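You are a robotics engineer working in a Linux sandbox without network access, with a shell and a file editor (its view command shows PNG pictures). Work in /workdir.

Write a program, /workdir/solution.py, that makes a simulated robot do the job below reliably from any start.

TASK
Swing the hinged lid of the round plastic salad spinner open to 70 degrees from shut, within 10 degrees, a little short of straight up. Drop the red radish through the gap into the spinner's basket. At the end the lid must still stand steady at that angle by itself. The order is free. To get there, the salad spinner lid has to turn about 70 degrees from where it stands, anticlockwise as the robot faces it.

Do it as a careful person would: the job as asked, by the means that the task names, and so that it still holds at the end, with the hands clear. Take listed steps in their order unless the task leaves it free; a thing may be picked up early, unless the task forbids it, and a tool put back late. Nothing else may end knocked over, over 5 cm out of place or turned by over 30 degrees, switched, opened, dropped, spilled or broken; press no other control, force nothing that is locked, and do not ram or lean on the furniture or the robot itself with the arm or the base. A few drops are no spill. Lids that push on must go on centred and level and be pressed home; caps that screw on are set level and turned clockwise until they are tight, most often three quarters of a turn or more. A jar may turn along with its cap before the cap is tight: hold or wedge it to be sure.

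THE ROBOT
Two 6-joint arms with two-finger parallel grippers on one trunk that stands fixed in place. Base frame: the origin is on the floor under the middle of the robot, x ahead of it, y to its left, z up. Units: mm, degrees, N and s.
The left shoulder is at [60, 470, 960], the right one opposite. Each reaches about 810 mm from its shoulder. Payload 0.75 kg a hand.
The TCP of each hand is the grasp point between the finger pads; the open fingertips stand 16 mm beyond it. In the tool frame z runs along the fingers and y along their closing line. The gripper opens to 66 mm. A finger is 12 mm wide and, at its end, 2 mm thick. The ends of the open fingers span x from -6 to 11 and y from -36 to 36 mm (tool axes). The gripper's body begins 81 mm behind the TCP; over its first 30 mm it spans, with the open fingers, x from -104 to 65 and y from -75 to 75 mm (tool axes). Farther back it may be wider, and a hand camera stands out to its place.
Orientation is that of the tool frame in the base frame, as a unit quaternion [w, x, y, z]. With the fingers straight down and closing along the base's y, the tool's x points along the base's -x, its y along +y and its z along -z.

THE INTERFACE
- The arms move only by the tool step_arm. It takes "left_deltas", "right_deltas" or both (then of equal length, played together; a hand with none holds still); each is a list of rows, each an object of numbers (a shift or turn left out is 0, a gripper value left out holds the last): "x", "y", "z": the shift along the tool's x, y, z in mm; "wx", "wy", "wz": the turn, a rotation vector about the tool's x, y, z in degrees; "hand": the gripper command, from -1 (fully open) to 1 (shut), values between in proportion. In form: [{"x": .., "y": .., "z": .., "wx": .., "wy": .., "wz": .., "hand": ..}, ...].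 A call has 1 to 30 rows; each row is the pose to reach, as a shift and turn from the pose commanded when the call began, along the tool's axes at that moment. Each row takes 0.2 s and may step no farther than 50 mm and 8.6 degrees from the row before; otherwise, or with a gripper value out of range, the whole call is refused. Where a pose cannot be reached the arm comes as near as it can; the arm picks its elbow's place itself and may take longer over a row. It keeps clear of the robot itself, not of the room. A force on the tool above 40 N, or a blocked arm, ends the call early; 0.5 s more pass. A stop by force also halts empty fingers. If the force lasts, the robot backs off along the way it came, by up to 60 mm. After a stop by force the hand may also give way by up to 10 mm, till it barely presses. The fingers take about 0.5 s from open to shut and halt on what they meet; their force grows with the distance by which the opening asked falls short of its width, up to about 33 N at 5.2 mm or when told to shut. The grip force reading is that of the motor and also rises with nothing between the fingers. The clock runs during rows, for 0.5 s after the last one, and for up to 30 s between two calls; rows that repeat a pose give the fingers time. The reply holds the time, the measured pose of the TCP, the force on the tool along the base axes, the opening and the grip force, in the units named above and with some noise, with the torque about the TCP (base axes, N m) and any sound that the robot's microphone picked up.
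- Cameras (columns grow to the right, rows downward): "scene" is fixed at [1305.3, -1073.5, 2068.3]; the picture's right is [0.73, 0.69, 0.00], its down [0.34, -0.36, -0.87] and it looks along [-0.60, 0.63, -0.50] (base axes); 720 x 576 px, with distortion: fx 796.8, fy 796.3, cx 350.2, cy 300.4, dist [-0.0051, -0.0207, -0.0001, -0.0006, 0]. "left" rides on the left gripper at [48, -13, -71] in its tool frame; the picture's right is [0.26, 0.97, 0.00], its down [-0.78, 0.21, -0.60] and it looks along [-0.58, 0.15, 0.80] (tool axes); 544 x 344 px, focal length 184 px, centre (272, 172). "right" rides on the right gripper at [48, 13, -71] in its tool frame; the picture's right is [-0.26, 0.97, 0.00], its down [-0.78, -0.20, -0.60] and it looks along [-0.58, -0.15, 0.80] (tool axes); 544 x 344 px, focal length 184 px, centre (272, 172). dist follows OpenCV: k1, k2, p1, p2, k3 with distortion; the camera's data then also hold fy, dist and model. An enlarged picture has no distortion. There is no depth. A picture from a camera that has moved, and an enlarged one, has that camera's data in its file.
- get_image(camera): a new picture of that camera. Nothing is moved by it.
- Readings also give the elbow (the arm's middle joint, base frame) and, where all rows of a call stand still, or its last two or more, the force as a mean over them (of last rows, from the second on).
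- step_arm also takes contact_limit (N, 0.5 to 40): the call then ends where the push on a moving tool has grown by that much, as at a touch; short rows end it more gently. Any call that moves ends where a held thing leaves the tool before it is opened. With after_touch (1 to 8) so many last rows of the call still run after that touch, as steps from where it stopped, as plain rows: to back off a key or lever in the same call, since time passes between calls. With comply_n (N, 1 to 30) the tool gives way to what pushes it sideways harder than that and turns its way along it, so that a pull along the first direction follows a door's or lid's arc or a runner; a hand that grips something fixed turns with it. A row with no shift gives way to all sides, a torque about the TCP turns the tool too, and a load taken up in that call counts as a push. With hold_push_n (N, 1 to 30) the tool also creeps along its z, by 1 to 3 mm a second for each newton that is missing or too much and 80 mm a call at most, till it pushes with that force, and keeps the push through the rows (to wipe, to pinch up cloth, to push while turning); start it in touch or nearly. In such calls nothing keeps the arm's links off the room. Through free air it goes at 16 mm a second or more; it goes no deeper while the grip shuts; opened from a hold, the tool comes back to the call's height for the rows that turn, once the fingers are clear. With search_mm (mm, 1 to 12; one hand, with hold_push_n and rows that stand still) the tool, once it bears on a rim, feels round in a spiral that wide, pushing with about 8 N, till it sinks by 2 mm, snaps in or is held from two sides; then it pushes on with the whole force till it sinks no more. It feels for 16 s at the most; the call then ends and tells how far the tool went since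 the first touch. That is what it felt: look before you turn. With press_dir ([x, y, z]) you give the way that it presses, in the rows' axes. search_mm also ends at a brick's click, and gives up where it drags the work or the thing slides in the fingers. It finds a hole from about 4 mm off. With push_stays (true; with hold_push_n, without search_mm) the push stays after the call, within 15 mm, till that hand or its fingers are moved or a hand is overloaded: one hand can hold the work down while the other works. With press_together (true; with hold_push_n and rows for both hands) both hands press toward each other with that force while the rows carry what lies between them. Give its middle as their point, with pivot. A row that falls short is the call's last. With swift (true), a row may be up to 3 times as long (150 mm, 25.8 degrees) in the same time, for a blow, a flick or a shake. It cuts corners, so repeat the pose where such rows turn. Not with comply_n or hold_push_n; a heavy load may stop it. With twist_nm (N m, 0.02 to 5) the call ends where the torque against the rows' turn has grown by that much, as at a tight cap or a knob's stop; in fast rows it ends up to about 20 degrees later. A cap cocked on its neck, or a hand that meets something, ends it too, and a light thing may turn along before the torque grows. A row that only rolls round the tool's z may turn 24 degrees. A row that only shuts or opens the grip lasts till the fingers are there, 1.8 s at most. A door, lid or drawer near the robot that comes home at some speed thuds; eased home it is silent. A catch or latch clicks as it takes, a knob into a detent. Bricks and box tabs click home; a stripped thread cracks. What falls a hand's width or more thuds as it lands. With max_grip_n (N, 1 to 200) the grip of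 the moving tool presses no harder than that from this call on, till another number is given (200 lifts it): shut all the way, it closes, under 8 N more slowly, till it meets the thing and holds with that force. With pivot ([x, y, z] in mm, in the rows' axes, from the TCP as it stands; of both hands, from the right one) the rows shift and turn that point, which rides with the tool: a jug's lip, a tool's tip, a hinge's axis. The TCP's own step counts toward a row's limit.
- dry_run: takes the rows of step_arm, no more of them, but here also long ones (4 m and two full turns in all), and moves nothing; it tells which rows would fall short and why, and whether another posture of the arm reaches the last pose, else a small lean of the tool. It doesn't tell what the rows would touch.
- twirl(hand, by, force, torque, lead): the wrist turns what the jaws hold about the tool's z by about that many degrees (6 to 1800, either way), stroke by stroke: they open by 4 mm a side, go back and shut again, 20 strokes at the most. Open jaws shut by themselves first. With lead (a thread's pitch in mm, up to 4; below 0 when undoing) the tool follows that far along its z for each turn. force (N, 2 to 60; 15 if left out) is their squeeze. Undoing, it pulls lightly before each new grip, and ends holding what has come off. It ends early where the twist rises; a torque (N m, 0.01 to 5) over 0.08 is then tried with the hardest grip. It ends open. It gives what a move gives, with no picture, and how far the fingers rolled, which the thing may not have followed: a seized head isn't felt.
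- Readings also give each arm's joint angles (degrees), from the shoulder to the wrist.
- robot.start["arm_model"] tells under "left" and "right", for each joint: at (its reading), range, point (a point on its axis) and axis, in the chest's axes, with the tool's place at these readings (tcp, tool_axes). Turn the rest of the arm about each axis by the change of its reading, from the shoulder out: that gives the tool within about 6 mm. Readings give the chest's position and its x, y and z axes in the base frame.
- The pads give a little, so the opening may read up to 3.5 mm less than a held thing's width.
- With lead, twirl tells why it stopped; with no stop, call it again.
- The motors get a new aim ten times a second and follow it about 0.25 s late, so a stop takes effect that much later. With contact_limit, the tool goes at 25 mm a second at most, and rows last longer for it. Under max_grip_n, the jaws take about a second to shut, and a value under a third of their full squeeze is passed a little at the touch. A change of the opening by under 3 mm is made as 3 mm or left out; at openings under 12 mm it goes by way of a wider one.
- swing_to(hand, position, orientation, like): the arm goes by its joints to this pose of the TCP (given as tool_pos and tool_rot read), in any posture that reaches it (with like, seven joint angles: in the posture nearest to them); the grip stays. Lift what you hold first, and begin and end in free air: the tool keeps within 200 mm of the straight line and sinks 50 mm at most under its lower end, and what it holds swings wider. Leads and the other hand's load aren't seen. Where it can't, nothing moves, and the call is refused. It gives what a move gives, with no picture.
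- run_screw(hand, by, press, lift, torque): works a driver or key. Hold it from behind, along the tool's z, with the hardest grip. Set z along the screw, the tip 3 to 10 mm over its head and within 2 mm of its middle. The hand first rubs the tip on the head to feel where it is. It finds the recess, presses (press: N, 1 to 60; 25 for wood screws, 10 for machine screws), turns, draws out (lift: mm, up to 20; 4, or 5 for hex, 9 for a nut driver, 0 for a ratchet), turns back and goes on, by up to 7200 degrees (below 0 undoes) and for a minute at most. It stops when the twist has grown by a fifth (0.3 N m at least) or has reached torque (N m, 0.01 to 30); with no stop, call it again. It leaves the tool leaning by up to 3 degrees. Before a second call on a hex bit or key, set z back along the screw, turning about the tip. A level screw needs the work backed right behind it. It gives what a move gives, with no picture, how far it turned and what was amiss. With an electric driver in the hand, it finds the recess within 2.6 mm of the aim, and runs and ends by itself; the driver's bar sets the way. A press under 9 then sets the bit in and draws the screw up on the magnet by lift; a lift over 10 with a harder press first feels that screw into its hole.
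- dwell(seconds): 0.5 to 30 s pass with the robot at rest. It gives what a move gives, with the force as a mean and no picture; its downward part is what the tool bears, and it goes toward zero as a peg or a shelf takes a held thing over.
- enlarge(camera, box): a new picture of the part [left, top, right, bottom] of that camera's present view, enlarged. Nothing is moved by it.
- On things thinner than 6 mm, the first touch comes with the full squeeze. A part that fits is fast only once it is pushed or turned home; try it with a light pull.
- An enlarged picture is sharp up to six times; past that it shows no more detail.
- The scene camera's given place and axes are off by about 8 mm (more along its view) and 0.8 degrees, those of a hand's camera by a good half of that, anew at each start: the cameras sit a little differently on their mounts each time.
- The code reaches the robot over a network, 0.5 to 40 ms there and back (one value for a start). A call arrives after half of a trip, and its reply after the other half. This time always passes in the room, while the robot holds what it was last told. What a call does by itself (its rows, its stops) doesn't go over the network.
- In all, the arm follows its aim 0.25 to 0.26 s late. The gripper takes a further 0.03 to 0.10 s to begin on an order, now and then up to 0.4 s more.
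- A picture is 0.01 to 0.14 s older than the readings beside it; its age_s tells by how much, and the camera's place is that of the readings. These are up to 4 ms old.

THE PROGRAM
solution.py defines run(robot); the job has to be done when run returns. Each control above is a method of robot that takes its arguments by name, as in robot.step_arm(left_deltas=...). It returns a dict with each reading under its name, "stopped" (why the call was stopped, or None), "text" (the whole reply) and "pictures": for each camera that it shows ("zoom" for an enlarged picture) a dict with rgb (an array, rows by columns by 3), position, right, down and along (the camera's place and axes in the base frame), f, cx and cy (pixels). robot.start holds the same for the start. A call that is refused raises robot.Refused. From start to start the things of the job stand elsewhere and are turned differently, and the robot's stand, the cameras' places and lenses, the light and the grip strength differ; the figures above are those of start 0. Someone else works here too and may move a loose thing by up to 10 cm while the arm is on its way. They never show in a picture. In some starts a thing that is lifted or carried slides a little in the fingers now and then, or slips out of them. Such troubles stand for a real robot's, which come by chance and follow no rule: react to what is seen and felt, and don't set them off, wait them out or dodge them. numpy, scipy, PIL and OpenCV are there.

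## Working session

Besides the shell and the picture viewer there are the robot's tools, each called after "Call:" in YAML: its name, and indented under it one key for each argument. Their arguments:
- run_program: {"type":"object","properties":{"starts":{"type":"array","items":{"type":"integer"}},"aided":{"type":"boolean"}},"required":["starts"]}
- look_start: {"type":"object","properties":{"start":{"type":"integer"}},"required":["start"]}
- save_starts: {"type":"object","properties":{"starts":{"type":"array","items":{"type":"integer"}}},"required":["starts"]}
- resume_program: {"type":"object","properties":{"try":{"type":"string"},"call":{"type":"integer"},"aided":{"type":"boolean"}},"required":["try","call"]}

Start 0 reads:
time_s: 0.0
left_tool_pos: [300.2, 469.8, 1158.2]
left_tool_rot: [-0.003, -0.001, 1.0, 0.001]
left_contact_force: [-1.2, -0.4, -1.1]
left_moment: [-0.02, -0.05, 0.03]
left_gripper_width: 66.0
left_grip_force: 0.1
left_joint angles: [0.1, -19.2, 0.0, 90.8, -0.1, 108.9, 0.2]
left_elbow: [16.9, 469.7, 1263.2]
right_tool_pos: [300.2, -469.8, 1158.7]
right_tool_rot: [-0.003, 0.002, 1.0, 0.001]
right_contact_force: [0.5, 0.7, -0.1]
right_moment: [0.0, -0.01, -0.03]
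right_gripper_width: 66.0
right_grip_force: 0.0
right_joint angles: [-0.1, -19.3, 0.0, 90.8, 0.1, 108.9, 0.1]
right_elbow: [17.0, -470.0, 1262.9]
chest position: [0.2, -0.0, 960.0]
chest axes: [[1.0, 0.0, 0.0], [0.0, 1.0, 0.0], [0.0, 0.0, 1.0]]
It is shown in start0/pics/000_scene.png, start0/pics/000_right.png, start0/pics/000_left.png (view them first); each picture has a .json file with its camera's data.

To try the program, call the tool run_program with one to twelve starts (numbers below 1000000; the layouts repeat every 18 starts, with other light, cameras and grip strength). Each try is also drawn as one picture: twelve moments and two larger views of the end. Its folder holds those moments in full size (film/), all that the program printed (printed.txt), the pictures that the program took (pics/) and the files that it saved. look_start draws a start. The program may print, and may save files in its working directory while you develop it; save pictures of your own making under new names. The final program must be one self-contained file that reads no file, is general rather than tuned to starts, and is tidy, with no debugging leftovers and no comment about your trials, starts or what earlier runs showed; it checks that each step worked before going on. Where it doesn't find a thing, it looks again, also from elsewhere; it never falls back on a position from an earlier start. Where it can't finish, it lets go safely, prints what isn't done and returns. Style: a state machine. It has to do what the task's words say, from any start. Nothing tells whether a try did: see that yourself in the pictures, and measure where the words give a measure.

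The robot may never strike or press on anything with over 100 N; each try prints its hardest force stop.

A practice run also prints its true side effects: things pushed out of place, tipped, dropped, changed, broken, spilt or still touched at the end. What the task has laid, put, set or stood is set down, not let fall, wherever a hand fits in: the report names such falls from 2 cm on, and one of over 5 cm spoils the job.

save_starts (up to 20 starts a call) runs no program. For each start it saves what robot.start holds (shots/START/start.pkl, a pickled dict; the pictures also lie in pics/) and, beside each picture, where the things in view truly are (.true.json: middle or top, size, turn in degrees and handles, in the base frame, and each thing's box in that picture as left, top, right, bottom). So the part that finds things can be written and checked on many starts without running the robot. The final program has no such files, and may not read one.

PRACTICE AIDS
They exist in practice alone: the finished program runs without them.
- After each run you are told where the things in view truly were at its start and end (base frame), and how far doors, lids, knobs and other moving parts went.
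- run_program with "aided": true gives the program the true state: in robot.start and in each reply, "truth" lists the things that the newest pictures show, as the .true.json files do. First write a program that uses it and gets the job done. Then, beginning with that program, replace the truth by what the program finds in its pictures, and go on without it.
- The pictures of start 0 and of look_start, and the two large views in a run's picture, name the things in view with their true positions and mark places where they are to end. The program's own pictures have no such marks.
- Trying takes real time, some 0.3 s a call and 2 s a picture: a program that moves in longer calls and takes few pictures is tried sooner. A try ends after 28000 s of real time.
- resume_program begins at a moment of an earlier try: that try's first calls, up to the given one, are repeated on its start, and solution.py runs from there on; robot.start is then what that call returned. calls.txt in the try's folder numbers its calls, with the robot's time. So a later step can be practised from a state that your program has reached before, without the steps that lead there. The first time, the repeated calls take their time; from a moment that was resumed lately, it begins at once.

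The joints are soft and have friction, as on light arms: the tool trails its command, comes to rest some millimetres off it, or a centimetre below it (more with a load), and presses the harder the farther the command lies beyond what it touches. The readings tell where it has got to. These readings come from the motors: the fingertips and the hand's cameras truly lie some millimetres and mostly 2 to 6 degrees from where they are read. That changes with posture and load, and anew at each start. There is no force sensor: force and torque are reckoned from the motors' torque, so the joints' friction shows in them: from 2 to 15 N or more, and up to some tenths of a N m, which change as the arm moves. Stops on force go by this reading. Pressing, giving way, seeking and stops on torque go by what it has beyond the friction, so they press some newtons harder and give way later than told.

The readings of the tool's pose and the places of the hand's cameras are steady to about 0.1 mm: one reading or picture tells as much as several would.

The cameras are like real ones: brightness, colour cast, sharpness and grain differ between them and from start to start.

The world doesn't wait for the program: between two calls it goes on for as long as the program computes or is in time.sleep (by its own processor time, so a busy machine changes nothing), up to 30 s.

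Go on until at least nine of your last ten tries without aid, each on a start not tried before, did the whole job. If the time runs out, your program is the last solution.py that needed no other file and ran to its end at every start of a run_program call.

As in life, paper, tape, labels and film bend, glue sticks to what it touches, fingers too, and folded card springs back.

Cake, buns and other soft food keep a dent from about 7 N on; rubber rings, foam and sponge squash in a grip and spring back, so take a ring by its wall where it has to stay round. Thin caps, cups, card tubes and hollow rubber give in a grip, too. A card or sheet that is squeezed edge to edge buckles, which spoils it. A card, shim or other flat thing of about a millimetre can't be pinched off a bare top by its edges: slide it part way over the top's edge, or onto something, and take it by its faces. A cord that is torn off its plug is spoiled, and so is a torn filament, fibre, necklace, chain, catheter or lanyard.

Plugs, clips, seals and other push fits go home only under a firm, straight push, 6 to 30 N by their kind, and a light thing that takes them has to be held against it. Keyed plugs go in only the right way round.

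```bash
cd /workdir; ls -laR . | head -60; cat start0/pics/*.json; python3 -V; nproc; free -g
```

```text
.:
total 16
drwxr-xr-x  4 agent agent 4096 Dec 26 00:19 .
drwxr-xr-x 22 root  root  4096 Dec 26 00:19 ..
drwxr-xr-x  2 agent agent 4096 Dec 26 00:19 pics
drwxr-xr-x  3 agent agent 4096 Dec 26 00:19 start0

./pics:
total 8
drwxr-xr-x 2 agent agent 4096 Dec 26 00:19 .
drwxr-xr-x 4 agent agent 4096 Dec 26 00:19 ..

./start0:
total 12
drwxr-xr-x 3 agent agent 4096 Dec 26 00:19 .
drwxr-xr-x 4 agent agent 4096 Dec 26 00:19 ..
drwxr-xr-x 2 agent agent 4096 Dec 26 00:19 pics

./start0/pics:
total 1076
drwxr-xr-x 2 agent agent   4096 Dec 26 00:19 .
drwxr-xr-x 3 agent agent   4096 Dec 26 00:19 ..
-rw-r--r-- 1 agent agent    195 Jan  1  1970 000_left.json
-rw-r--r-- 1 agent agent 256813 Jan  1  1970 000_left.png
-rw-r--r-- 1 agent agent    195 Jan  1  1970 000_right.json
-rw-r--r-- 1 agent agent 228095 Jan  1  1970 000_right.png
-rw-r--r-- 1 agent agent    278 Jan  1  1970 000_scene.json
-rw-r--r-- 1 agent agent 593666 Jan  1  1970 000_scene.png
{"position": [252.5, 456.8, 1229.4], "right": [-0.2583, 0.9661, 0.004], "down": [0.7807, 0.2063, 0.5899], "along": [0.5691, 0.1555, -0.8074], "f": 183.7, "cx": 272.0, "cy": 172.0, "age_s": 0.116}{"position": [253.0, -458.5, 1228.4], "right": [0.2584, 0.9661, 0.0], "down": [0.7789, -0.2084, 0.5915], "along": [0.5714, -0.1528, -0.8063], "f": 183.7, "cx": 272.0, "cy": 172.0, "age_s": 0.117}{"position": [1305.3, -1073.5, 2068.3], "right": [0.7252, 0.6886, 0.0], "down": [0.3427, -0.3609, -0.8673], "along": [-0.5972, 0.629, -0.4977], "f": 796.8, "cx": 350.2, "cy": 300.4, "fy": 796.3, "dist": [-0.0051, -0.0207, -0.0001, -0.0006, 0], "model": "radial", "age_s": 0.093}Python 3.13.15
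2
               total        used        free      shared  buff/cache   available
Mem:               3           0           3           0           0           3
Swap:              0           0           0
```

View /workdir/start0/pics/000_scene.png

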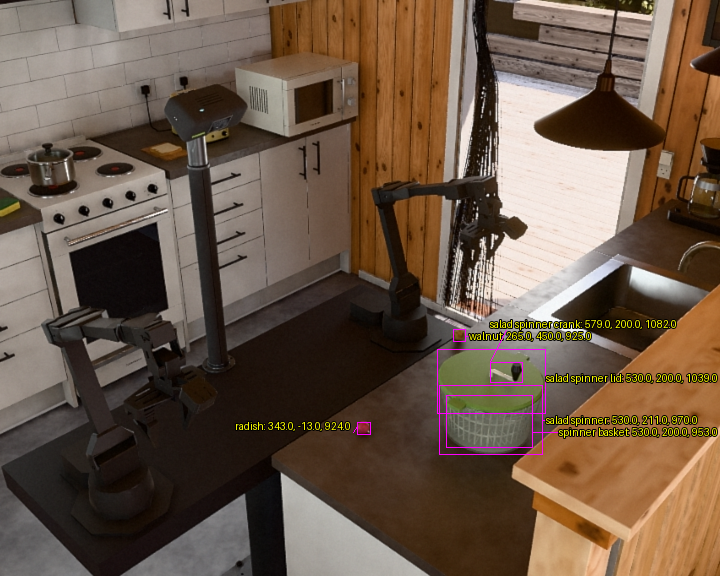

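View /workdir/start0/pics/000_right.png

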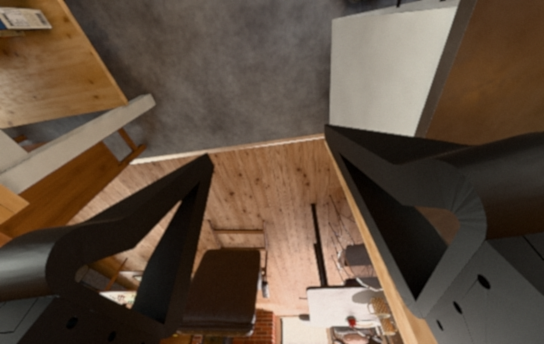

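View /workdir/start0/pics/000_left.png

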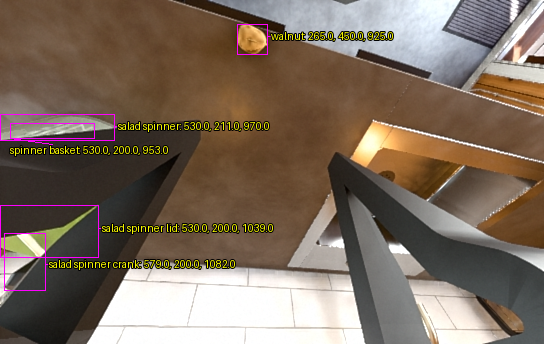

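Call:
save_starts:
  starts: [0,1,2,3,4,5,6,7,8,9,10,11,12,13,14,15,16,17]

```text
shots/0: start.pkl, pics/000_scene.true.json, pics/000_right.true.json, pics/000_left.true.json
shots/1: start.pkl, pics/000_scene.true.json, pics/000_right.true.json, pics/000_left.true.json
shots/2: start.pkl, pics/000_scene.true.json, pics/000_right.true.json, pics/000_left.true.json
shots/3: start.pkl, pics/000_scene.true.json, pics/000_right.true.json, pics/000_left.true.json
shots/4: start.pkl, pics/000_scene.true.json, pics/000_right.true.json, pics/000_left.true.json
shots/5: start.pkl, pics/000_scene.true.json, pics/000_right.true.json, pics/000_left.true.json
shots/6: start.pkl, pics/000_scene.true.json, pics/000_right.true.json, pics/000_left.true.json
shots/7: start.pkl, pics/000_scene.true.json, pics/000_right.true.json, pics/000_left.true.json
shots/8: start.pkl, pics/000_scene.true.json, pics/000_right.true.json, pics/000_left.true.json
shots/9: start.pkl, pics/000_scene.true.json, pics/000_right.true.json, pics/000_left.true.json
shots/10: start.pkl, pics/000_scene.true.json, pics/000_right.true.json, pics/000_left.true.json
shots/11: start.pkl, pics/000_scene.true.json, pics/000_right.true.json, pics/000_left.true.json
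shots/12: start.pkl, pics/000_scene.true.json, pics/000_right.true.json, pics/000_left.true.json
shots/13: start.pkl, pics/000_scene.true.json, pics/000_right.true.json, pics/000_left.true.json
shots/14: start.pkl, pics/000_scene.true.json, pics/000_right.true.json, pics/000_left.true.json
shots/15: start.pkl, pics/000_scene.true.json, pics/000_right.true.json, pics/000_left.true.json
shots/16: start.pkl, pics/000_scene.true.json, pics/000_right.true.json, pics/000_left.true.json
shots/17: start.pkl, pics/000_scene.true.json, pics/000_right.true.json, pics/000_left.true.json
```

```bash
cd /workdir; ls shots/0/pics; cat shots/0/pics/000_scene.true.json; echo; python3 -c "
import pickle, pprint
d=pickle.load(open('shots/0/start.pkl','rb'))
for k,v in d.items():
    if k=='pictures':
        for c,p in v.items(): print(c,{a:(b if a!='rgb' else b.shape) for a,b in p.items()})
    else: print(k); pprint.pprint(v,width=200)
"
```

```text
000_left.json
000_left.png
000_left.true.json
000_right.json
000_right.png
000_right.true.json
000_scene.json
000_scene.png
000_scene.true.json
{"time_s": 0.0, "things": [{"name": "salad spinner lid", "centre": [530.0, 200.0, 1039.0], "handles": [[530.0, 70.0, 1038.0]], "moves": "turns", "axis": [-1.0, 0.0, 0.0], "pivot": [530.0, 327.0, 1036.0], "now": -0.0, "shut_open": [0.0, 100.0], "box": [437, 349, 545, 413]}, {"name": "radish", "centre": [343.0, -13.0, 924.0], "size": [26.0, 30.0, 29.0], "yaw": 8.0, "tilt": 0, "foot_top_z": [910.0, 939.0], "box": [357, 422, 370, 434]}, {"name": "walnut", "centre": [265.0, 450.0, 925.0], "size": [37.0, 30.0, 30.0], "yaw": -90.0, "tilt": 0, "foot_top_z": [910.0, 940.0], "box": [453, 329, 465, 341]}, {"name": "salad spinner crank", "centre": [579.0, 200.0, 1082.0], "handles": [[590.0, 200.0, 1091.0]], "moves":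 "turns", "axis": [0.0, 0.0, -1.0], "pivot": [530.0, 200.0, 1046.0], "now": 0.0, "shut_open": [0.0, 360.0], "box": [490, 362, 522, 382]}, {"name": "salad spinner", "centre": [530.0, 211.0, 970.0], "size": [230.0, 247.0, 120.0], "yaw": 0.0, "tilt": 0, "foot_top_z": [910.0, 1030.0], "box": [439, 385, 542, 454]}, {"name": "spinner basket", "centre": [530.0, 200.0, 953.0], "moves": "turns", "axis": [0.0, 0.0, -1.0], "pivot": [530.0, 200.0, 960.0], "now": 0.0, "shut_open": [0.0, 360.0], "box": [446, 395, 532, 447]}]}
stopped
None
text
('time_s: 0.0\n'
 'left_tool_pos: [300.2, 469.8, 1158.2]\n'
 'left_tool_rot: [-0.003, -0.001, 1.0, 0.001]\n'
 'left_contact_force: [-1.2, -0.4, -1.1]\n'
 'left_moment: [-0.02, -0.05, 0.03]\n'
 'left_gripper_width: 66.0\n'
 'left_grip_force: 0.1\n'
 'left_joint angles: [0.1, -19.2, 0.0, 90.8, -0.1, 108.9, 0.2]\n'
 'left_elbow: [16.9, 469.7, 1263.2]\n'
 'right_tool_pos: [300.2, -469.8, 1158.7]\n'
 'right_tool_rot: [-0.003, 0.002, 1.0, 0.001]\n'
 'right_contact_force: [0.5, 0.7, -0.1]\n'
 'right_moment: [0.0, -0.01, -0.03]\n'
 'right_gripper_width: 66.0\n'
 'right_grip_force: 0.0\n'
 'right_joint angles: [-0.1, -19.3, 0.0, 90.8, 0.1, 108.9, 0.1]\n'
 'right_elbow: [17.0, -470.0, 1262.9]\n'
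 'chest position: [0.2, -0.0, 960.0]\n'
 'chest axes: [[1.0, 0.0, 0.0], [0.0, 1.0, 0.0], [0.0, 0.0, 1.0]]')
time_s
0.0
left_tool_pos
[300.2, 469.8, 1158.2]
left_tool_rot
[-0.003, -0.001, 1.0, 0.001]
left_contact_force
[-1.2, -0.4, -1.1]
left_moment
[-0.02, -0.05, 0.03]
left_gripper_width
66.0
left_grip_force
0.1
left_joint angles
[0.1, -19.2, 0.0, 90.8, -0.1, 108.9, 0.2]
left_elbow
[16.9, 469.7, 1263.2]
right_tool_pos
[300.2, -469.8, 1158.7]
right_tool_rot
[-0.003, 0.002, 1.0, 0.001]
right_contact_force
[0.5, 0.7, -0.1]
right_moment
[0.0, -0.01, -0.03]
right_gripper_width
66.0
right_grip_force
0.0
right_joint angles
[-0.1, -19.3, 0.0, 90.8, 0.1, 108.9, 0.1]
right_elbow
[17.0, -470.0, 1262.9]
chest position
[0.2, -0.0, 960.0]
chest axes
[[1.0, 0.0, 0.0], [0.0, 1.0, 0.0], [0.0, 0.0, 1.0]]
scene {'position': array([ 1305.3, -1073.5,  2068.3]), 'right': array([0.7252, 0.6886, 0.    ]), 'down': array([ 0.3427, -0.3609, -0.8673]), 'along': array([-0.5972,  0.629 , -0.4977]), 'f': 796.8, 'cx': 350.2, 'cy': 300.4, 'fy': 796.3, 'dist': array([-0.0051, -0.0207, -0.0001, -0.0006,  0.    ]), 'model': 'radial', 'age_s': 0.093, 'rgb': (576, 720, 3)}
right {'position': array([ 253. , -458.5, 1228.4]), 'right': array([0.2584, 0.9661, 0.    ]), 'down': array([ 0.7789, -0.2084,  0.5915]), 'along': array([ 0.5714, -0.1528, -0.8063]), 'f': 183.7, 'cx': 272.0, 'cy': 172.0, 'age_s': 0.117, 'rgb': (344, 544, 3)}
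left {'position': array([ 252.5,  456.8, 1229.4]), 'right': array([-0.2583,  0.9661,  0.004 ]), 'down': array([0.7807, 0.2063, 0.5899]), 'along': array([ 0.5691,  0.1555, -0.8074]), 'f': 183.7, 'cx': 272.0, 'cy': 172.0, 'age_s': 0.116, 'rgb': (344, 544, 3)}
arm_model
{'left': {'at': [0.12, -19.24, 0.0, 90.79, -0.08, 108.93, 0.16],
          'axis': [[0.0, 0.0, -1.0], [0.0021, 1.0, 0.0], [0.0, 0.0, 0.0], [0.0021, 1.0, 0.0], [-0.9486, 0.002, -0.3164], [0.0017, 1.0, 0.0012], [0.0084, -0.0013, 1.0]],
          'point': [[60.0, 470.0, -48.1], [60.0, 470.0, 0.0], [60.0, 470.0, 0.0], [17.4, 470.1, 302.9], [207.1, 469.7, 366.1], [302.0, 469.5, 397.8], [301.1, 469.6, 293.0]],
          'range': [[-175.0, 175.0], [-104.0, 70.0], [0.0, 0.0], [2.0, 178.0], [-175.0, 175.0], [-105.0, 126.0], [-175.0, 175.0]],
          'slides': [False, False, False, False, False, False, False],
          'tcp': [300.4, 469.8, 198.0],
          'tool_axes': [[-1.0, -0.0019, 0.0076], [-0.0019, 1.0, 0.0013], [-0.0076, 0.0013, -1.0]]},
 'right': {'at': [-0.07, -19.33, 0.0, 90.77, 0.09, 108.88, 0.07],
           'axis': [[0.0, 0.0, 1.0], [0.0013, 1.0, 0.0], [0.0, 0.0, 0.0], [0.0013, 1.0, 0.0], [0.9479, -0.0012, 0.3184], [0.0008, 1.0, 0.0015], [-0.0054, 0.0015, -1.0]],
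           'point': [[60.0, -470.0, -48.0], [60.0, -470.0, 0.0], [60.0, -470.0, 0.0], [16.9, -469.9, 302.8], [206.5, -470.2, 366.5], [301.3, -470.3, 398.3], [300.7, -470.2, 293.6]],
           'range': [[-175.0, 175.0], [-104.0, 70.0], [0.0, 0.0], [2.0, 178.0], [-175.0, 175.0], [-105.0, 126.0], [-175.0, 175.0]],
           'slides': [False, False, False, False, False, False, False],
           'tcp': [300.3, -470.0, 198.6],
           'tool_axes': [[-1.0, 0.0028, 0.0046], [0.0028, 1.0, 0.0015], [-0.0046, 0.0015, -1.0]]}}
```

```bash
cd /workdir; python3 -c "
import json,pickle
for s in range(18):
    t=json.load(open(f'shots/{s}/pics/000_scene.true.json'))
    d=pickle.load(open(f'shots/{s}/start.pkl','rb'))
    print('==',s,d['pictures']['scene']['position'],d['pictures']['scene']['along'],d['left_tool_pos'],d['right_tool_pos'])
    for o in (t if isinstance(t,list) else t.get('things',t)): print('  ',o)
"
```

```text
== 0 [ 1305.3 -1073.5  2068.3] [-0.5972  0.629  -0.4977] [300.2, 469.8, 1158.2] [300.2, -469.8, 1158.7]
   {'name': 'salad spinner lid', 'centre': [530.0, 200.0, 1039.0], 'handles': [[530.0, 70.0, 1038.0]], 'moves': 'turns', 'axis': [-1.0, 0.0, 0.0], 'pivot': [530.0, 327.0, 1036.0], 'now': -0.0, 'shut_open': [0.0, 100.0], 'box': [437, 349, 545, 413]}
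   {'name': 'radish', 'centre': [343.0, -13.0, 924.0], 'size': [26.0, 30.0, 29.0], 'yaw': 8.0, 'tilt': 0, 'foot_top_z': [910.0, 939.0], 'box': [357, 422, 370, 434]}
   {'name': 'walnut', 'centre': [265.0, 450.0, 925.0], 'size': [37.0, 30.0, 30.0], 'yaw': -90.0, 'tilt': 0, 'foot_top_z': [910.0, 940.0], 'box': [453, 329, 465, 341]}
   {'name': 'salad spinner crank', 'centre': [579.0, 200.0, 1082.0], 'handles': [[590.0, 200.0, 1091.0]], 'moves': 'turns', 'axis': [0.0, 0.0, -1.0], 'pivot': [530.0, 200.0, 1046.0], 'now': 0.0, 'shut_open': [0.0, 360.0], 'box': [490, 362, 522, 382]}
   {'name': 'salad spinner', 'centre': [530.0, 211.0, 970.0], 'size': [230.0, 247.0, 120.0], 'yaw': 0.0, 'tilt': 0, 'foot_top_z': [910.0, 1030.0], 'box': [439, 385, 542, 454]}
   {'name': 'spinner basket', 'centre': [530.0, 200.0, 953.0], 'moves': 'turns', 'axis': [0.0, 0.0, -1.0], 'pivot': [530.0, 200.0, 960.0], 'now': 0.0, 'shut_open': [0.0, 360.0], 'box': [446, 395, 532, 447]}
== 1 [-360.3  815.6 1919.3] [ 0.5386 -0.6298 -0.5596] [300.4, 470.6, 1157.9] [300.4, -469.7, 1158.6]
   {'name': 'salad spinner lid', 'centre': [530.0, 150.0, 1039.0], 'handles': [[530.0, 20.0, 1038.0]], 'moves': 'turns', 'axis': [-1.0, 0.0, 0.0], 'pivot': [530.0, 277.0, 1036.0], 'now': -0.0, 'shut_open': [0.0, 100.0], 'box': [130, 333, 265, 421]}
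   {'name': 'radish', 'centre': [289.0, -164.0, 924.0], 'size': [26.0, 30.0, 29.0], 'yaw': 162.0, 'tilt': 0, 'foot_top_z': [910.0, 939.0], 'box': [406, 386, 420, 400]}
   {'name': 'walnut', 'centre': [400.0, 348.0, 925.0], 'size': [37.0, 30.0, 30.0], 'yaw': -90.0, 'tilt': 0, 'foot_top_z': [910.0, 940.0], 'box': [153, 512, 176, 535]}
   {'name': 'salad spinner crank', 'centre': [579.0, 150.0, 1082.0], 'handles': [[590.0, 150.0, 1091.0]], 'moves': 'turns', 'axis': [0.0, 0.0, -1.0], 'pivot': [530.0, 150.0, 1046.0], 'now': 0.0, 'shut_open': [0.0, 360.0], 'box': [165, 327, 200, 371]}
   {'name': 'salad spinner', 'centre': [530.0, 161.0, 970.0], 'size': [230.0, 247.0, 120.0], 'yaw': 0.0, 'tilt': 0, 'foot_top_z': [910.0, 1030.0], 'box': [166, 381, 264, 467]}
   {'name': 'spinner basket', 'centre': [530.0, 150.0, 953.0], 'moves': 'turns', 'axis': [0.0, 0.0, -1.0], 'pivot': [530.0, 150.0, 960.0], 'now': 0.0, 'shut_open': [0.0, 360.0], 'box': [166, 397, 255, 459]}
== 2 [1426.6 -931.2 2211.2] [-0.6417  0.5039 -0.5782] [300.5, 470.4, 1157.7] [300.2, -469.6, 1158.3]
   {'name': 'salad spinner lid', 'centre': [530.0, 150.0, 1039.0], 'handles': [[530.0, 20.0, 1038.0]], 'moves': 'turns', 'axis': [-1.0, 0.0, 0.0], 'pivot': [530.0, 277.0, 1036.0], 'now': -0.0, 'shut_open': [0.0, 100.0], 'box': [425, 328, 530, 398]}
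   {'name': 'radish', 'centre': [517.0, -34.0, 924.0], 'size': [26.0, 30.0, 29.0], 'yaw': 75.0, 'tilt': 0, 'foot_top_z': [910.0, 939.0], 'box': [403, 425, 415, 437]}
   {'name': 'walnut', 'centre': [587.0, 400.0, 925.0], 'size': [37.0, 30.0, 30.0], 'yaw': -90.0, 'tilt': 0, 'foot_top_z': [910.0, 940.0], 'box': [553, 361, 567, 374]}
   {'name': 'salad spinner crank', 'centre': [579.0, 150.0, 1082.0], 'handles': [[590.0, 150.0, 1091.0]], 'moves': 'turns', 'axis': [0.0, 0.0, -1.0], 'pivot': [530.0, 150.0, 1046.0], 'now': 0.0, 'shut_open': [0.0, 360.0], 'box': [475, 349, 505, 368]}
   {'name': 'salad spinner', 'centre': [530.0, 161.0, 970.0], 'size': [230.0, 247.0, 120.0], 'yaw': 0.0, 'tilt': 0, 'foot_top_z': [910.0, 1030.0], 'box': [426, 344, 525, 434]}
   {'name': 'spinner basket', 'centre': [530.0, 150.0, 953.0], 'moves': 'turns', 'axis': [0.0, 0.0, -1.0], 'pivot': [530.0, 150.0, 960.0], 'now': 0.0, 'shut_open': [0.0, 360.0], 'box': [433, 388, 512, 427]}
== 3 [ 245.7  661.  1853.9] [ 0.1948 -0.6819 -0.705 ] [300.5, 469.9, 1158.0] [300.5, -470.3, 1158.3]
   {'name': 'salad spinner lid', 'centre': [530.0, 200.0, 1039.0], 'handles': [[530.0, 70.0, 1038.0]], 'moves': 'turns', 'axis': [-1.0, 0.0, 0.0], 'pivot': [530.0, 327.0, 1036.0], 'now': -0.0, 'shut_open': [0.0, 100.0], 'box': [118, 396, 321, 600]}
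   {'name': 'radish', 'centre': [431.0, -87.0, 924.0], 'size': [26.0, 30.0, 29.0], 'yaw': 66.0, 'tilt': 0, 'foot_top_z': [910.0, 939.0], 'box': [358, 378, 376, 398]}
   {'name': 'walnut', 'centre': [485.0, 450.0, 925.0], 'size': [37.0, 30.0, 30.0], 'yaw': -90.0, 'tilt': 0, 'foot_top_z': [910.0, 940.0]}
   {'name': 'salad spinner crank', 'centre': [579.0, 200.0, 1082.0], 'handles': [[590.0, 200.0, 1091.0]], 'moves': 'turns', 'axis': [0.0, 0.0, -1.0], 'pivot': [530.0, 200.0, 1046.0], 'now': 0.0, 'shut_open': [0.0, 360.0], 'box': [155, 438, 222, 489]}
   {'name': 'salad spinner', 'centre': [530.0, 211.0, 970.0], 'size': [230.0, 247.0, 120.0], 'yaw': 0.0, 'tilt': 0, 'foot_top_z': [910.0, 1030.0], 'box': [140, 514, 316, 604]}
   {'name': 'spinner basket', 'centre': [530.0, 200.0, 953.0], 'moves': 'turns', 'axis': [0.0, 0.0, -1.0], 'pivot': [530.0, 200.0, 960.0], 'now': 0.0, 'shut_open': [0.0, 360.0], 'box': [200, 547, 301, 604]}
== 4 [1230.3 -742.5 1895.7] [-0.672   0.5333 -0.5139] [300.3, 470.3, 1157.5] [300.4, -469.6, 1158.2]
   {'name': 'salad spinner lid', 'centre': [580.0, 200.0, 1039.0], 'handles': [[580.0, 70.0, 1038.0]], 'moves': 'turns', 'axis': [-1.0, 0.0, 0.0], 'pivot': [580.0, 327.0, 1036.0], 'now': -0.0, 'shut_open': [0.0, 100.0], 'box': [462, 358, 599, 446]}
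   {'name': 'radish', 'centre': [459.0, -8.0, 924.0], 'size': [26.0, 30.0, 29.0], 'yaw': -109.0, 'tilt': 0, 'foot_top_z': [910.0, 939.0], 'box': [383, 456, 399, 473]}
   {'name': 'spinner basket', 'top': [580.0, 200.0, 924.0], 'size': [116.0, 116.0], 'yaw': 0.0}
   {'name': 'walnut', 'centre': [481.0, 450.0, 925.0], 'size': [37.0, 30.0, 30.0], 'yaw': -90.0, 'tilt': 0, 'foot_top_z': [910.0, 940.0], 'box': [559, 364, 570, 368]}
   {'name': 'salad spinner crank', 'centre': [629.0, 200.0, 1082.0], 'handles': [[640.0, 200.0, 1091.0]], 'moves': 'turns', 'axis': [0.0, 0.0, -1.0], 'pivot': [580.0, 200.0, 1046.0], 'now': 0.0, 'shut_open': [0.0, 360.0], 'box': [528, 381, 570, 406]}
   {'name': 'salad spinner', 'centre': [580.0, 211.0, 970.0], 'size': [230.0, 247.0, 120.0], 'yaw': 0.0, 'tilt': 0, 'foot_top_z': [910.0, 1030.0], 'box': [463, 378, 594, 495]}
   {'name': 'spinner basket', 'centre': [580.0, 200.0, 953.0], 'moves': 'turns', 'axis': [0.0, 0.0, -1.0], 'pivot': [580.0, 200.0, 960.0], 'now': 0.0, 'shut_open': [0.0, 360.0], 'box': [472, 419, 579, 485]}
== 5 [ -63.2  481.8 1878.6] [ 0.5267 -0.5298 -0.6647] [300.8, 470.3, 1158.1] [300.6, -470.1, 1158.4]
   {'name': 'salad spinner lid', 'centre': [580.0, 150.0, 1039.0], 'handles': [[580.0, 20.0, 1038.0]], 'moves': 'turns', 'axis': [-1.0, 0.0, 0.0], 'pivot': [580.0, 277.0, 1036.0], 'now': -0.0, 'shut_open': [0.0, 100.0], 'box': [107, 362, 283, 498]}
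   {'name': 'radish', 'centre': [346.0, -64.0, 924.0], 'size': [26.0, 30.0, 29.0], 'yaw': -71.0, 'tilt': 0, 'foot_top_z': [910.0, 939.0], 'box': [414, 475, 435, 495]}
   {'name': 'walnut', 'centre': [450.0, 472.0, 925.0], 'size': [37.0, 30.0, 30.0], 'yaw': -90.0, 'tilt': 0, 'foot_top_z': [910.0, 940.0]}
== 6 [ 890.3  110.2 1937.4] [-0.5558 -0.1762 -0.8125] [300.1, 469.9, 1157.9] [300.7, -470.0, 1158.5]
   {'name': 'salad spinner lid', 'centre': [530.0, 150.0, 1039.0], 'handles': [[530.0, 20.0, 1038.0]], 'moves': 'turns', 'axis': [-1.0, 0.0, 0.0], 'pivot': [530.0, 277.0, 1036.0], 'now': -0.0, 'shut_open': [0.0, 100.0], 'box': [366, 430, 604, 604]}
   {'name': 'radish', 'centre': [309.0, -171.0, 924.0], 'size': [26.0, 30.0, 29.0], 'yaw': -101.0, 'tilt': 0, 'foot_top_z': [910.0, 939.0], 'box': [287, 343, 305, 361]}
   {'name': 'walnut', 'centre': [314.0, 400.0, 925.0], 'size': [37.0, 30.0, 30.0], 'yaw': -90.0, 'tilt': 0, 'foot_top_z': [910.0, 940.0], 'box': [672, 445, 703, 471]}
   {'name': 'salad spinner crank', 'centre': [579.0, 150.0, 1082.0], 'handles': [[590.0, 150.0, 1091.0]], 'moves': 'turns', 'axis': [0.0, 0.0, -1.0], 'pivot': [530.0, 150.0, 1046.0], 'now': 0.0, 'shut_open': [0.0, 360.0], 'box': [470, 511, 492, 568]}
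   {'name': 'salad spinner', 'centre': [530.0, 161.0, 970.0], 'size': [230.0, 247.0, 120.0], 'yaw': 0.0, 'tilt': 0, 'foot_top_z': [910.0, 1030.0], 'box': [394, 552, 602, 604]}
   {'name': 'spinner basket', 'centre': [530.0, 150.0, 953.0], 'moves': 'turns', 'axis': [0.0, 0.0, -1.0], 'pivot': [530.0, 150.0, 960.0], 'now': 0.0, 'shut_open': [0.0, 360.0]}
== 7 [1301.8 -380.  2009.9] [-0.7509  0.2559 -0.6088] [300.6, 469.5, 1157.8] [300.7, -470.1, 1158.7]
   {'name': 'salad spinner lid', 'centre': [530.0, 200.0, 1039.0], 'handles': [[530.0, 70.0, 1038.0]], 'moves': 'turns', 'axis': [-1.0, 0.0, 0.0], 'pivot': [530.0, 327.0, 1036.0], 'now': -0.0, 'shut_open': [0.0, 100.0], 'box': [443, 369, 596, 473]}
   {'name': 'radish', 'centre': [409.0, -158.0, 924.0], 'size': [26.0, 30.0, 29.0], 'yaw': -147.0, 'tilt': 0, 'foot_top_z': [910.0, 939.0], 'box': [294, 456, 310, 473]}
   {'name': 'walnut', 'centre': [332.0, 450.0, 925.0], 'size': [37.0, 30.0, 30.0], 'yaw': -90.0, 'tilt': 0, 'foot_top_z': [910.0, 940.0], 'box': [567, 352, 586, 367]}
   {'name': 'salad spinner crank', 'centre': [579.0, 200.0, 1082.0], 'handles': [[590.0, 200.0, 1091.0]], 'moves': 'turns', 'axis': [0.0, 0.0, -1.0], 'pivot': [530.0, 200.0, 1046.0], 'now': 0.0, 'shut_open': [0.0, 360.0], 'box': [522, 405, 555, 434]}
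   {'name': 'salad spinner', 'centre': [530.0, 211.0, 970.0], 'size': [230.0, 247.0, 120.0], 'yaw': 0.0, 'tilt': 0, 'foot_top_z': [910.0, 1030.0], 'box': [455, 408, 597, 514]}
   {'name': 'spinner basket', 'centre': [530.0, 200.0, 953.0], 'moves': 'turns', 'axis': [0.0, 0.0, -1.0], 'pivot': [530.0, 200.0, 960.0], 'now': 0.0, 'shut_open': [0.0, 360.0], 'box': [464, 452, 571, 505]}
== 8 [1571.7 -646.5 2201.2] [-0.7316  0.3491 -0.5856] [300.2, 470.1, 1158.0] [300.3, -470.4, 1158.4]
   {'name': 'salad spinner lid', 'centre': [530.0, 200.0, 1039.0], 'handles': [[530.0, 70.0, 1038.0]], 'moves': 'turns', 'axis': [-1.0, 0.0, 0.0], 'pivot': [530.0, 327.0, 1036.0], 'now': -0.0, 'shut_open': [0.0, 100.0], 'box': [434, 345, 547, 419]}
   {'name': 'radish', 'centre': [414.0, 47.0, 924.0], 'size': [26.0, 30.0, 29.0], 'yaw': -14.0, 'tilt': 0, 'foot_top_z': [910.0, 939.0], 'box': [398, 400, 410, 412]}
   {'name': 'spinner basket', 'top': [530.0, 200.0, 924.0], 'size': [116.0, 116.0], 'yaw': 0.0}
   {'name': 'walnut', 'centre': [488.0, 450.0, 925.0], 'size': [37.0, 30.0, 30.0], 'yaw': -90.0, 'tilt': 0, 'foot_top_z': [910.0, 940.0], 'box': [556, 368, 572, 381]}
   {'name': 'salad spinner crank', 'centre': [579.0, 200.0, 1082.0], 'handles': [[590.0, 200.0, 1091.0]], 'moves': 'turns', 'axis': [0.0, 0.0, -1.0], 'pivot': [530.0, 200.0, 1046.0], 'now': 0.0, 'shut_open': [0.0, 360.0], 'box': [491, 371, 518, 390]}
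   {'name': 'salad spinner', 'centre': [530.0, 211.0, 970.0], 'size': [230.0, 247.0, 120.0], 'yaw': 0.0, 'tilt': 0, 'foot_top_z': [910.0, 1030.0], 'box': [441, 370, 547, 448]}
   {'name': 'spinner basket', 'centre': [530.0, 200.0, 953.0], 'moves': 'turns', 'axis': [0.0, 0.0, -1.0], 'pivot': [530.0, 200.0, 960.0], 'now': 0.0, 'shut_open': [0.0, 360.0], 'box': [447, 403, 530, 444]}
== 9 [-223.2  566.3 1661.2] [ 0.6799 -0.5605 -0.4729] [300.2, 470.4, 1157.9] [300.7, -470.3, 1158.5]
   {'name': 'salad spinner lid', 'centre': [530.0, 150.0, 1039.0], 'handles': [[530.0, 20.0, 1038.0]], 'moves': 'turns', 'axis': [-1.0, 0.0, 0.0], 'pivot': [530.0, 277.0, 1036.0], 'now': -0.0, 'shut_open': [0.0, 100.0], 'box': [168, 353, 329, 448]}
   {'name': 'radish', 'centre': [363.0, -33.0, 924.0], 'size': [26.0, 30.0, 29.0], 'yaw': -162.0, 'tilt': 0, 'foot_top_z': [910.0, 939.0], 'box': [401, 447, 419, 467]}
   {'name': 'walnut', 'centre': [400.0, 451.0, 925.0], 'size': [37.0, 30.0, 30.0], 'yaw': -90.0, 'tilt': 0, 'foot_top_z': [910.0, 940.0], 'box': [99, 595, 125, 604]}
   {'name': 'salad spinner crank', 'centre': [579.0, 150.0, 1082.0], 'handles': [[590.0, 150.0, 1091.0]], 'moves': 'turns', 'axis': [0.0, 0.0, -1.0], 'pivot': [530.0, 150.0, 1046.0], 'now': 0.0, 'shut_open': [0.0, 360.0], 'box': [220, 340, 253, 393]}
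   {'name': 'salad spinner', 'centre': [530.0, 161.0, 970.0], 'size': [230.0, 247.0, 120.0], 'yaw': 0.0, 'tilt': 0, 'foot_top_z': [910.0, 1030.0], 'box': [167, 408, 325, 506]}
   {'name': 'spinner basket', 'centre': [530.0, 150.0, 953.0], 'moves': 'turns', 'axis': [0.0, 0.0, -1.0], 'pivot': [530.0, 150.0, 960.0], 'now': 0.0, 'shut_open': [0.0, 360.0], 'box': [193, 425, 314, 496]}
== 10 [1493.7 -750.4 2218.2] [-0.6895  0.4039 -0.6013] [300.2, 469.9, 1157.8] [301.1, -469.5, 1158.2]
   {'name': 'salad spinner lid', 'centre': [530.0, 100.0, 1039.0], 'handles': [[530.0, -30.0, 1038.0]], 'moves': 'turns', 'axis': [-1.0, 0.0, 0.0], 'pivot': [530.0, 227.0, 1036.0], 'now': -0.0, 'shut_open': [0.0, 100.0], 'box': [401, 350, 515, 427]}
   {'name': 'radish', 'centre': [414.0, -149.0, 924.0], 'size': [26.0, 30.0, 29.0], 'yaw': -84.0, 'tilt': 0, 'foot_top_z': [910.0, 939.0], 'box': [327, 425, 339, 438]}
   {'name': 'walnut', 'centre': [519.0, 350.0, 925.0], 'size': [37.0, 30.0, 30.0], 'yaw': -90.0, 'tilt': 0, 'foot_top_z': [910.0, 940.0], 'box': [529, 376, 545, 389]}
== 11 [ 430.6 -685.7 1826.7] [-0.1366  0.7381 -0.6607] [300.1, 470.0, 1158.4] [300.2, -470.4, 1158.6]
   {'name': 'salad spinner lid', 'centre': [530.0, 150.0, 1039.0], 'handles': [[530.0, 20.0, 1038.0]], 'moves': 'turns', 'axis': [-1.0, 0.0, 0.0], 'pivot': [530.0, 277.0, 1036.0], 'now': -0.0, 'shut_open': [0.0, 100.0], 'box': [423, 287, 547, 390]}
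   {'name': 'radish', 'centre': [347.0, -225.0, 924.0], 'size': [26.0, 30.0, 29.0], 'yaw': -59.0, 'tilt': 0, 'foot_top_z': [910.0, 939.0], 'box': [343, 517, 361, 536]}
   {'name': 'walnut', 'centre': [400.0, 362.0, 925.0], 'size': [37.0, 30.0, 30.0], 'yaw': -90.0, 'tilt': 0, 'foot_top_z': [910.0, 940.0], 'box': [416, 289, 429, 304]}
   {'name': 'salad spinner crank', 'centre': [579.0, 150.0, 1082.0], 'handles': [[590.0, 150.0, 1091.0]], 'moves': 'turns', 'axis': [0.0, 0.0, -1.0], 'pivot': [530.0, 150.0, 1046.0], 'now': 0.0, 'shut_open': [0.0, 360.0], 'box': [483, 307, 528, 330]}
   {'name': 'salad spinner', 'centre': [530.0, 161.0, 970.0], 'size': [230.0, 247.0, 120.0], 'yaw': 0.0, 'tilt': 0, 'foot_top_z': [910.0, 1030.0], 'box': [424, 336, 539, 415]}
   {'name': 'spinner basket', 'centre': [530.0, 150.0, 953.0], 'moves': 'turns', 'axis': [0.0, 0.0, -1.0], 'pivot': [530.0, 150.0, 960.0], 'now': 0.0, 'shut_open': [0.0, 360.0], 'box': [432, 363, 521, 408]}
== 12 [1036.4   41.7 1893.4] [-0.7124 -0.0351 -0.7009] [300.4, 470.3, 1158.0] [300.5, -470.5, 1158.4]
   {'name': 'salad spinner lid', 'centre': [530.0, 200.0, 1039.0], 'handles': [[530.0, 70.0, 1038.0]], 'moves': 'turns', 'axis': [-1.0, 0.0, 0.0], 'pivot': [530.0, 327.0, 1036.0], 'now': -0.0, 'shut_open': [0.0, 100.0], 'box': [375, 406, 565, 551]}
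   {'name': 'radish', 'centre': [456.0, -22.0, 924.0], 'size': [26.0, 30.0, 29.0], 'yaw': -68.0, 'tilt': 0, 'foot_top_z': [910.0, 939.0], 'box': [316, 455, 333, 473]}
   {'name': 'walnut', 'centre': [339.0, 450.0, 925.0], 'size': [37.0, 30.0, 30.0], 'yaw': -90.0, 'tilt': 0, 'foot_top_z': [910.0, 940.0], 'box': [581, 406, 605, 424]}
   {'name': 'salad spinner crank', 'centre': [579.0, 200.0, 1082.0], 'handles': [[590.0, 200.0, 1091.0]], 'moves': 'turns', 'axis': [0.0, 0.0, -1.0], 'pivot': [530.0, 200.0, 1046.0], 'now': 0.0, 'shut_open': [0.0, 360.0], 'box': [470, 462, 490, 504]}
   {'name': 'salad spinner', 'centre': [530.0, 211.0, 970.0], 'size': [230.0, 247.0, 120.0], 'yaw': 0.0, 'tilt': 0, 'foot_top_z': [910.0, 1030.0], 'box': [395, 486, 564, 576]}
   {'name': 'spinner basket', 'centre': [530.0, 200.0, 953.0], 'moves': 'turns', 'axis': [0.0, 0.0, -1.0], 'pivot': [530.0, 200.0, 960.0], 'now': 0.0, 'shut_open': [0.0, 360.0], 'box': [413, 524, 505, 566]}
== 13 [ 867.6 -357.6 1903.5] [-0.5226  0.4901 -0.6976] [300.6, 470.6, 1157.7] [300.6, -469.8, 1158.9]
   {'name': 'salad spinner lid', 'centre': [530.0, 150.0, 1039.0], 'handles': [[530.0, 20.0, 1038.0]], 'moves': 'turns', 'axis': [-1.0, 0.0, 0.0], 'pivot': [530.0, 277.0, 1036.0], 'now': -0.0, 'shut_open': [0.0, 100.0], 'box': [376, 394, 559, 550]}
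   {'name': 'radish', 'centre': [370.0, 41.0, 924.0], 'size': [26.0, 30.0, 29.0], 'yaw': 144.0, 'tilt': 0, 'foot_top_z': [910.0, 939.0], 'box': [312, 478, 333, 497]}
   {'name': 'walnut', 'centre': [266.0, 400.0, 925.0], 'size': [37.0, 30.0, 30.0], 'yaw': -90.0, 'tilt': 0, 'foot_top_z': [910.0, 940.0], 'box': [428, 316, 448, 335]}
   {'name': 'salad spinner crank', 'centre': [579.0, 150.0, 1082.0], 'handles': [[590.0, 150.0, 1091.0]], 'moves': 'turns', 'axis': [0.0, 0.0, -1.0], 'pivot': [530.0, 150.0, 1046.0], 'now': 0.0, 'shut_open': [0.0, 360.0], 'box': [463, 452, 518, 487]}
   {'name': 'salad spinner', 'centre': [530.0, 161.0, 970.0], 'size': [230.0, 247.0, 120.0], 'yaw': 0.0, 'tilt': 0, 'foot_top_z': [910.0, 1030.0], 'box': [379, 421, 543, 587]}
   {'name': 'spinner basket', 'centre': [530.0, 150.0, 953.0], 'moves': 'turns', 'axis': [0.0, 0.0, -1.0], 'pivot': [530.0, 150.0, 960.0], 'now': 0.0, 'shut_open': [0.0, 360.0], 'box': [408, 539, 511, 576]}
== 14 [1039.5   14.5 1853.8] [-0.7401 -0.0111 -0.6724] [300.4, 469.8, 1158.0] [300.5, -470.6, 1158.8]
   {'name': 'salad spinner lid', 'centre': [530.0, 150.0, 1039.0], 'handles': [[530.0, 20.0, 1038.0]], 'moves': 'turns', 'axis': [-1.0, 0.0, 0.0], 'pivot': [530.0, 277.0, 1036.0], 'now': -0.0, 'shut_open': [0.0, 100.0], 'box': [343, 418, 528, 559]}
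   {'name': 'radish', 'centre': [394.0, -85.0, 924.0], 'size': [26.0, 30.0, 29.0], 'yaw': -2.0, 'tilt': 0, 'foot_top_z': [910.0, 939.0], 'box': [283, 440, 299, 457]}
   {'name': 'walnut', 'centre': [400.0, 367.0, 925.0], 'size': [37.0, 30.0, 30.0], 'yaw': -90.0, 'tilt': 0, 'foot_top_z': [910.0, 940.0], 'box': [534, 445, 558, 463]}
   {'name': 'salad spinner crank', 'centre': [579.0, 150.0, 1082.0], 'handles': [[590.0, 150.0, 1091.0]], 'moves': 'turns', 'axis': [0.0, 0.0, -1.0], 'pivot': [530.0, 150.0, 1046.0], 'now': 0.0, 'shut_open': [0.0, 360.0], 'box': [435, 470, 454, 512]}
   {'name': 'salad spinner', 'centre': [530.0, 161.0, 970.0], 'size': [230.0, 247.0, 120.0], 'yaw': 0.0, 'tilt': 0, 'foot_top_z': [910.0, 1030.0], 'box': [362, 494, 527, 586]}
   {'name': 'spinner basket', 'centre': [530.0, 150.0, 953.0], 'moves': 'turns', 'axis': [0.0, 0.0, -1.0], 'pivot': [530.0, 150.0, 960.0], 'now': 0.0, 'shut_open': [0.0, 360.0], 'box': [374, 524, 479, 575]}
== 15 [1275.7 -610.3 1887.9] [-0.7207  0.4422 -0.5339] [300.3, 469.6, 1158.2] [300.7, -470.2, 1158.3]
   {'name': 'salad spinner lid', 'centre': [580.0, 200.0, 1039.0], 'handles': [[580.0, 70.0, 1038.0]], 'moves': 'turns', 'axis': [-1.0, 0.0, 0.0], 'pivot': [580.0, 327.0, 1036.0], 'now': -0.0, 'shut_open': [0.0, 100.0], 'box': [490, 359, 638, 454]}
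   {'name': 'radish', 'centre': [359.0, 116.0, 924.0], 'size': [26.0, 30.0, 29.0], 'yaw': -83.0, 'tilt': 0, 'foot_top_z': [910.0, 939.0], 'box': [431, 393, 446, 409]}
   {'name': 'spinner basket', 'top': [580.0, 200.0, 924.0], 'size': [116.0, 116.0], 'yaw': 0.0}
   {'name': 'walnut', 'centre': [368.0, 450.0, 925.0], 'size': [37.0, 30.0, 30.0], 'yaw': -90.0, 'tilt': 0, 'foot_top_z': [910.0, 940.0], 'box': [563, 339, 580, 354]}
   {'name': 'salad spinner crank', 'centre': [629.0, 200.0, 1082.0], 'handles': [[640.0, 200.0, 1091.0]], 'moves': 'turns', 'axis': [0.0, 0.0, -1.0], 'pivot': [580.0, 200.0, 1046.0], 'now': 0.0, 'shut_open': [0.0, 360.0], 'box': [561, 387, 604, 414]}
   {'name': 'salad spinner', 'centre': [580.0, 211.0, 970.0], 'size': [230.0, 247.0, 120.0], 'yaw': 0.0, 'tilt': 0, 'foot_top_z': [910.0, 1030.0], 'box': [492, 385, 631, 504]}
   {'name': 'spinner basket', 'centre': [580.0, 200.0, 953.0], 'moves': 'turns', 'axis': [0.0, 0.0, -1.0], 'pivot': [580.0, 200.0, 960.0], 'now': 0.0, 'shut_open': [0.0, 360.0], 'box': [501, 436, 614, 495]}
== 16 [1109.1 -170.2 1793.9] [-0.7859  0.1366 -0.6031] [300.3, 470.3, 1158.0] [300.9, -470.6, 1158.4]
   {'name': 'salad spinner lid', 'centre': [530.0, 100.0, 1039.0], 'handles': [[530.0, -30.0, 1038.0]], 'moves': 'turns', 'axis': [-1.0, 0.0, 0.0], 'pivot': [530.0, 227.0, 1036.0], 'now': -0.0, 'shut_open': [0.0, 100.0], 'box': [350, 403, 540, 537]}
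   {'name': 'radish', 'centre': [461.0, -188.0, 924.0], 'size': [26.0, 30.0, 29.0], 'yaw': -20.0, 'tilt': 0, 'foot_top_z': [910.0, 939.0], 'box': [239, 496, 259, 516]}
   {'name': 'walnut', 'centre': [332.0, 350.0, 925.0], 'size': [37.0, 30.0, 30.0], 'yaw': -90.0, 'tilt': 0, 'foot_top_z': [910.0, 940.0], 'box': [529, 389, 550, 407]}
== 17 [-531.4  677.  1846. ] [ 0.7182 -0.5081 -0.4753] [300.2, 469.6, 1157.9] [300.7, -469.6, 1158.3]
   {'name': 'salad spinner lid', 'centre': [530.0, 150.0, 1039.0], 'handles': [[530.0, 20.0, 1038.0]], 'moves': 'turns', 'axis': [-1.0, 0.0, 0.0], 'pivot': [530.0, 277.0, 1036.0], 'now': -0.0, 'shut_open': [0.0, 100.0], 'box': [170, 346, 316, 425]}
   {'name': 'radish', 'centre': [340.0, 62.0, 924.0], 'size': [26.0, 30.0, 29.0], 'yaw': -155.0, 'tilt': 0, 'foot_top_z': [910.0, 939.0], 'box': [337, 466, 354, 482]}
   {'name': 'walnut', 'centre': [400.0, 478.0, 925.0], 'size': [37.0, 30.0, 30.0], 'yaw': -90.0, 'tilt': 0, 'foot_top_z': [910.0, 940.0], 'box': [82, 542, 109, 565]}
   {'name': 'salad spinner crank', 'centre': [579.0, 150.0, 1082.0], 'handles': [[590.0, 150.0, 1091.0]], 'moves': 'turns', 'axis': [0.0, 0.0, -1.0], 'pivot': [530.0, 150.0, 1046.0], 'now': 0.0, 'shut_open': [0.0, 360.0], 'box': [219, 333, 245, 380]}
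   {'name': 'salad spinner', 'centre': [530.0, 161.0, 970.0], 'size': [230.0, 247.0, 120.0], 'yaw': 0.0, 'tilt': 0, 'foot_top_z': [910.0, 1030.0], 'box': [168, 393, 308, 477]}
   {'name': 'spinner basket', 'centre': [530.0, 150.0, 953.0], 'moves': 'turns', 'axis': [0.0, 0.0, -1.0], 'pivot': [530.0, 150.0, 960.0], 'now': 0.0, 'shut_open': [0.0, 360.0], 'box': [190, 406, 299, 469]}
```

```bash
cd /workdir; mkdir -p v; python3 -c "
from PIL import Image
import pickle
for g in range(3):
    W=Image.new('RGB',(720*3,576*2))
    for i in range(6):
        s=g*6+i
        d=pickle.load(open(f'shots/{s}/start.pkl','rb'))
        im=Image.fromarray(d['pictures']['scene']['rgb'])
        print(s,im.size, d['pictures']['scene']['f'], d['pictures']['left']['rgb'].shape, d['pictures']['left']['f'], list(d['pictures']['scene'].keys()))
        W.paste(im,(720*(i%3),576*(i//3)))
    W.save(f'v/m{g}.png')
"
```

```text
0 (720, 576) 796.8 (344, 544, 3) 183.7 ['position', 'right', 'down', 'along', 'f', 'cx', 'cy', 'fy', 'dist', 'model', 'age_s', 'rgb']
1 (720, 576) 796.8 (344, 544, 3) 183.7 ['position', 'right', 'down', 'along', 'f', 'cx', 'cy', 'fy', 'dist', 'model', 'age_s', 'rgb']
2 (720, 576) 796.8 (344, 544, 3) 183.7 ['position', 'right', 'down', 'along', 'f', 'cx', 'cy', 'fy', 'dist', 'model', 'age_s', 'rgb']
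3 (720, 576) 796.8 (344, 544, 3) 183.7 ['position', 'right', 'down', 'along', 'f', 'cx', 'cy', 'fy', 'dist', 'model', 'age_s', 'rgb']
4 (720, 576) 796.8 (344, 544, 3) 183.7 ['position', 'right', 'down', 'along', 'f', 'cx', 'cy', 'fy', 'dist', 'model', 'age_s', 'rgb']
5 (720, 576) 796.8 (344, 544, 3) 183.7 ['position', 'right', 'down', 'along', 'f', 'cx', 'cy', 'fy', 'dist', 'model', 'age_s', 'rgb']
6 (720, 576) 796.8 (344, 544, 3) 183.7 ['position', 'right', 'down', 'along', 'f', 'cx', 'cy', 'fy', 'dist', 'model', 'age_s', 'rgb']
7 (720, 576) 796.8 (344, 544, 3) 183.7 ['position', 'right', 'down', 'along', 'f', 'cx', 'cy', 'fy', 'dist', 'model', 'age_s', 'rgb']
8 (720, 576) 796.8 (344, 544, 3) 183.7 ['position', 'right', 'down', 'along', 'f', 'cx', 'cy', 'fy', 'dist', 'model', 'age_s', 'rgb']
9 (720, 576) 680.1 (344, 544, 3) 183.7 ['position', 'right', 'down', 'along', 'f', 'cx', 'cy', 'fy', 'dist', 'model', 'age_s', 'rgb']
10 (720, 576) 796.8 (344, 544, 3) 183.7 ['position', 'right', 'down', 'along', 'f', 'cx', 'cy', 'fy', 'dist', 'model', 'age_s', 'rgb']
11 (720, 576) 582.4 (344, 544, 3) 183.7 ['position', 'right', 'down', 'along', 'f', 'cx', 'cy', 'fy', 'dist', 'model', 'age_s', 'rgb']
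12 (720, 576) 649.5 (344, 544, 3) 183.7 ['position', 'right', 'down', 'along', 'f', 'cx', 'cy', 'fy', 'dist', 'model', 'age_s', 'rgb']
13 (720, 576) 796.8 (344, 544, 3) 183.7 ['position', 'right', 'down', 'along', 'f', 'cx', 'cy', 'fy', 'dist', 'model', 'age_s', 'rgb']
14 (720, 576) 628.9 (344, 544, 3) 183.7 ['position', 'right', 'down', 'along', 'f', 'cx', 'cy', 'fy', 'dist', 'model', 'age_s', 'rgb']
15 (720, 576) 796.8 (344, 544, 3) 183.7 ['position', 'right', 'down', 'along', 'f', 'cx', 'cy', 'fy', 'dist', 'model', 'age_s', 'rgb']
16 (720, 576) 656.4 (344, 544, 3) 183.7 ['position', 'right', 'down', 'along', 'f', 'cx', 'cy', 'fy', 'dist', 'model', 'age_s', 'rgb']
17 (720, 576) 796.8 (344, 544, 3) 183.7 ['position', 'right', 'down', 'along', 'f', 'cx', 'cy', 'fy', 'dist', 'model', 'age_s', 'rgb']
```

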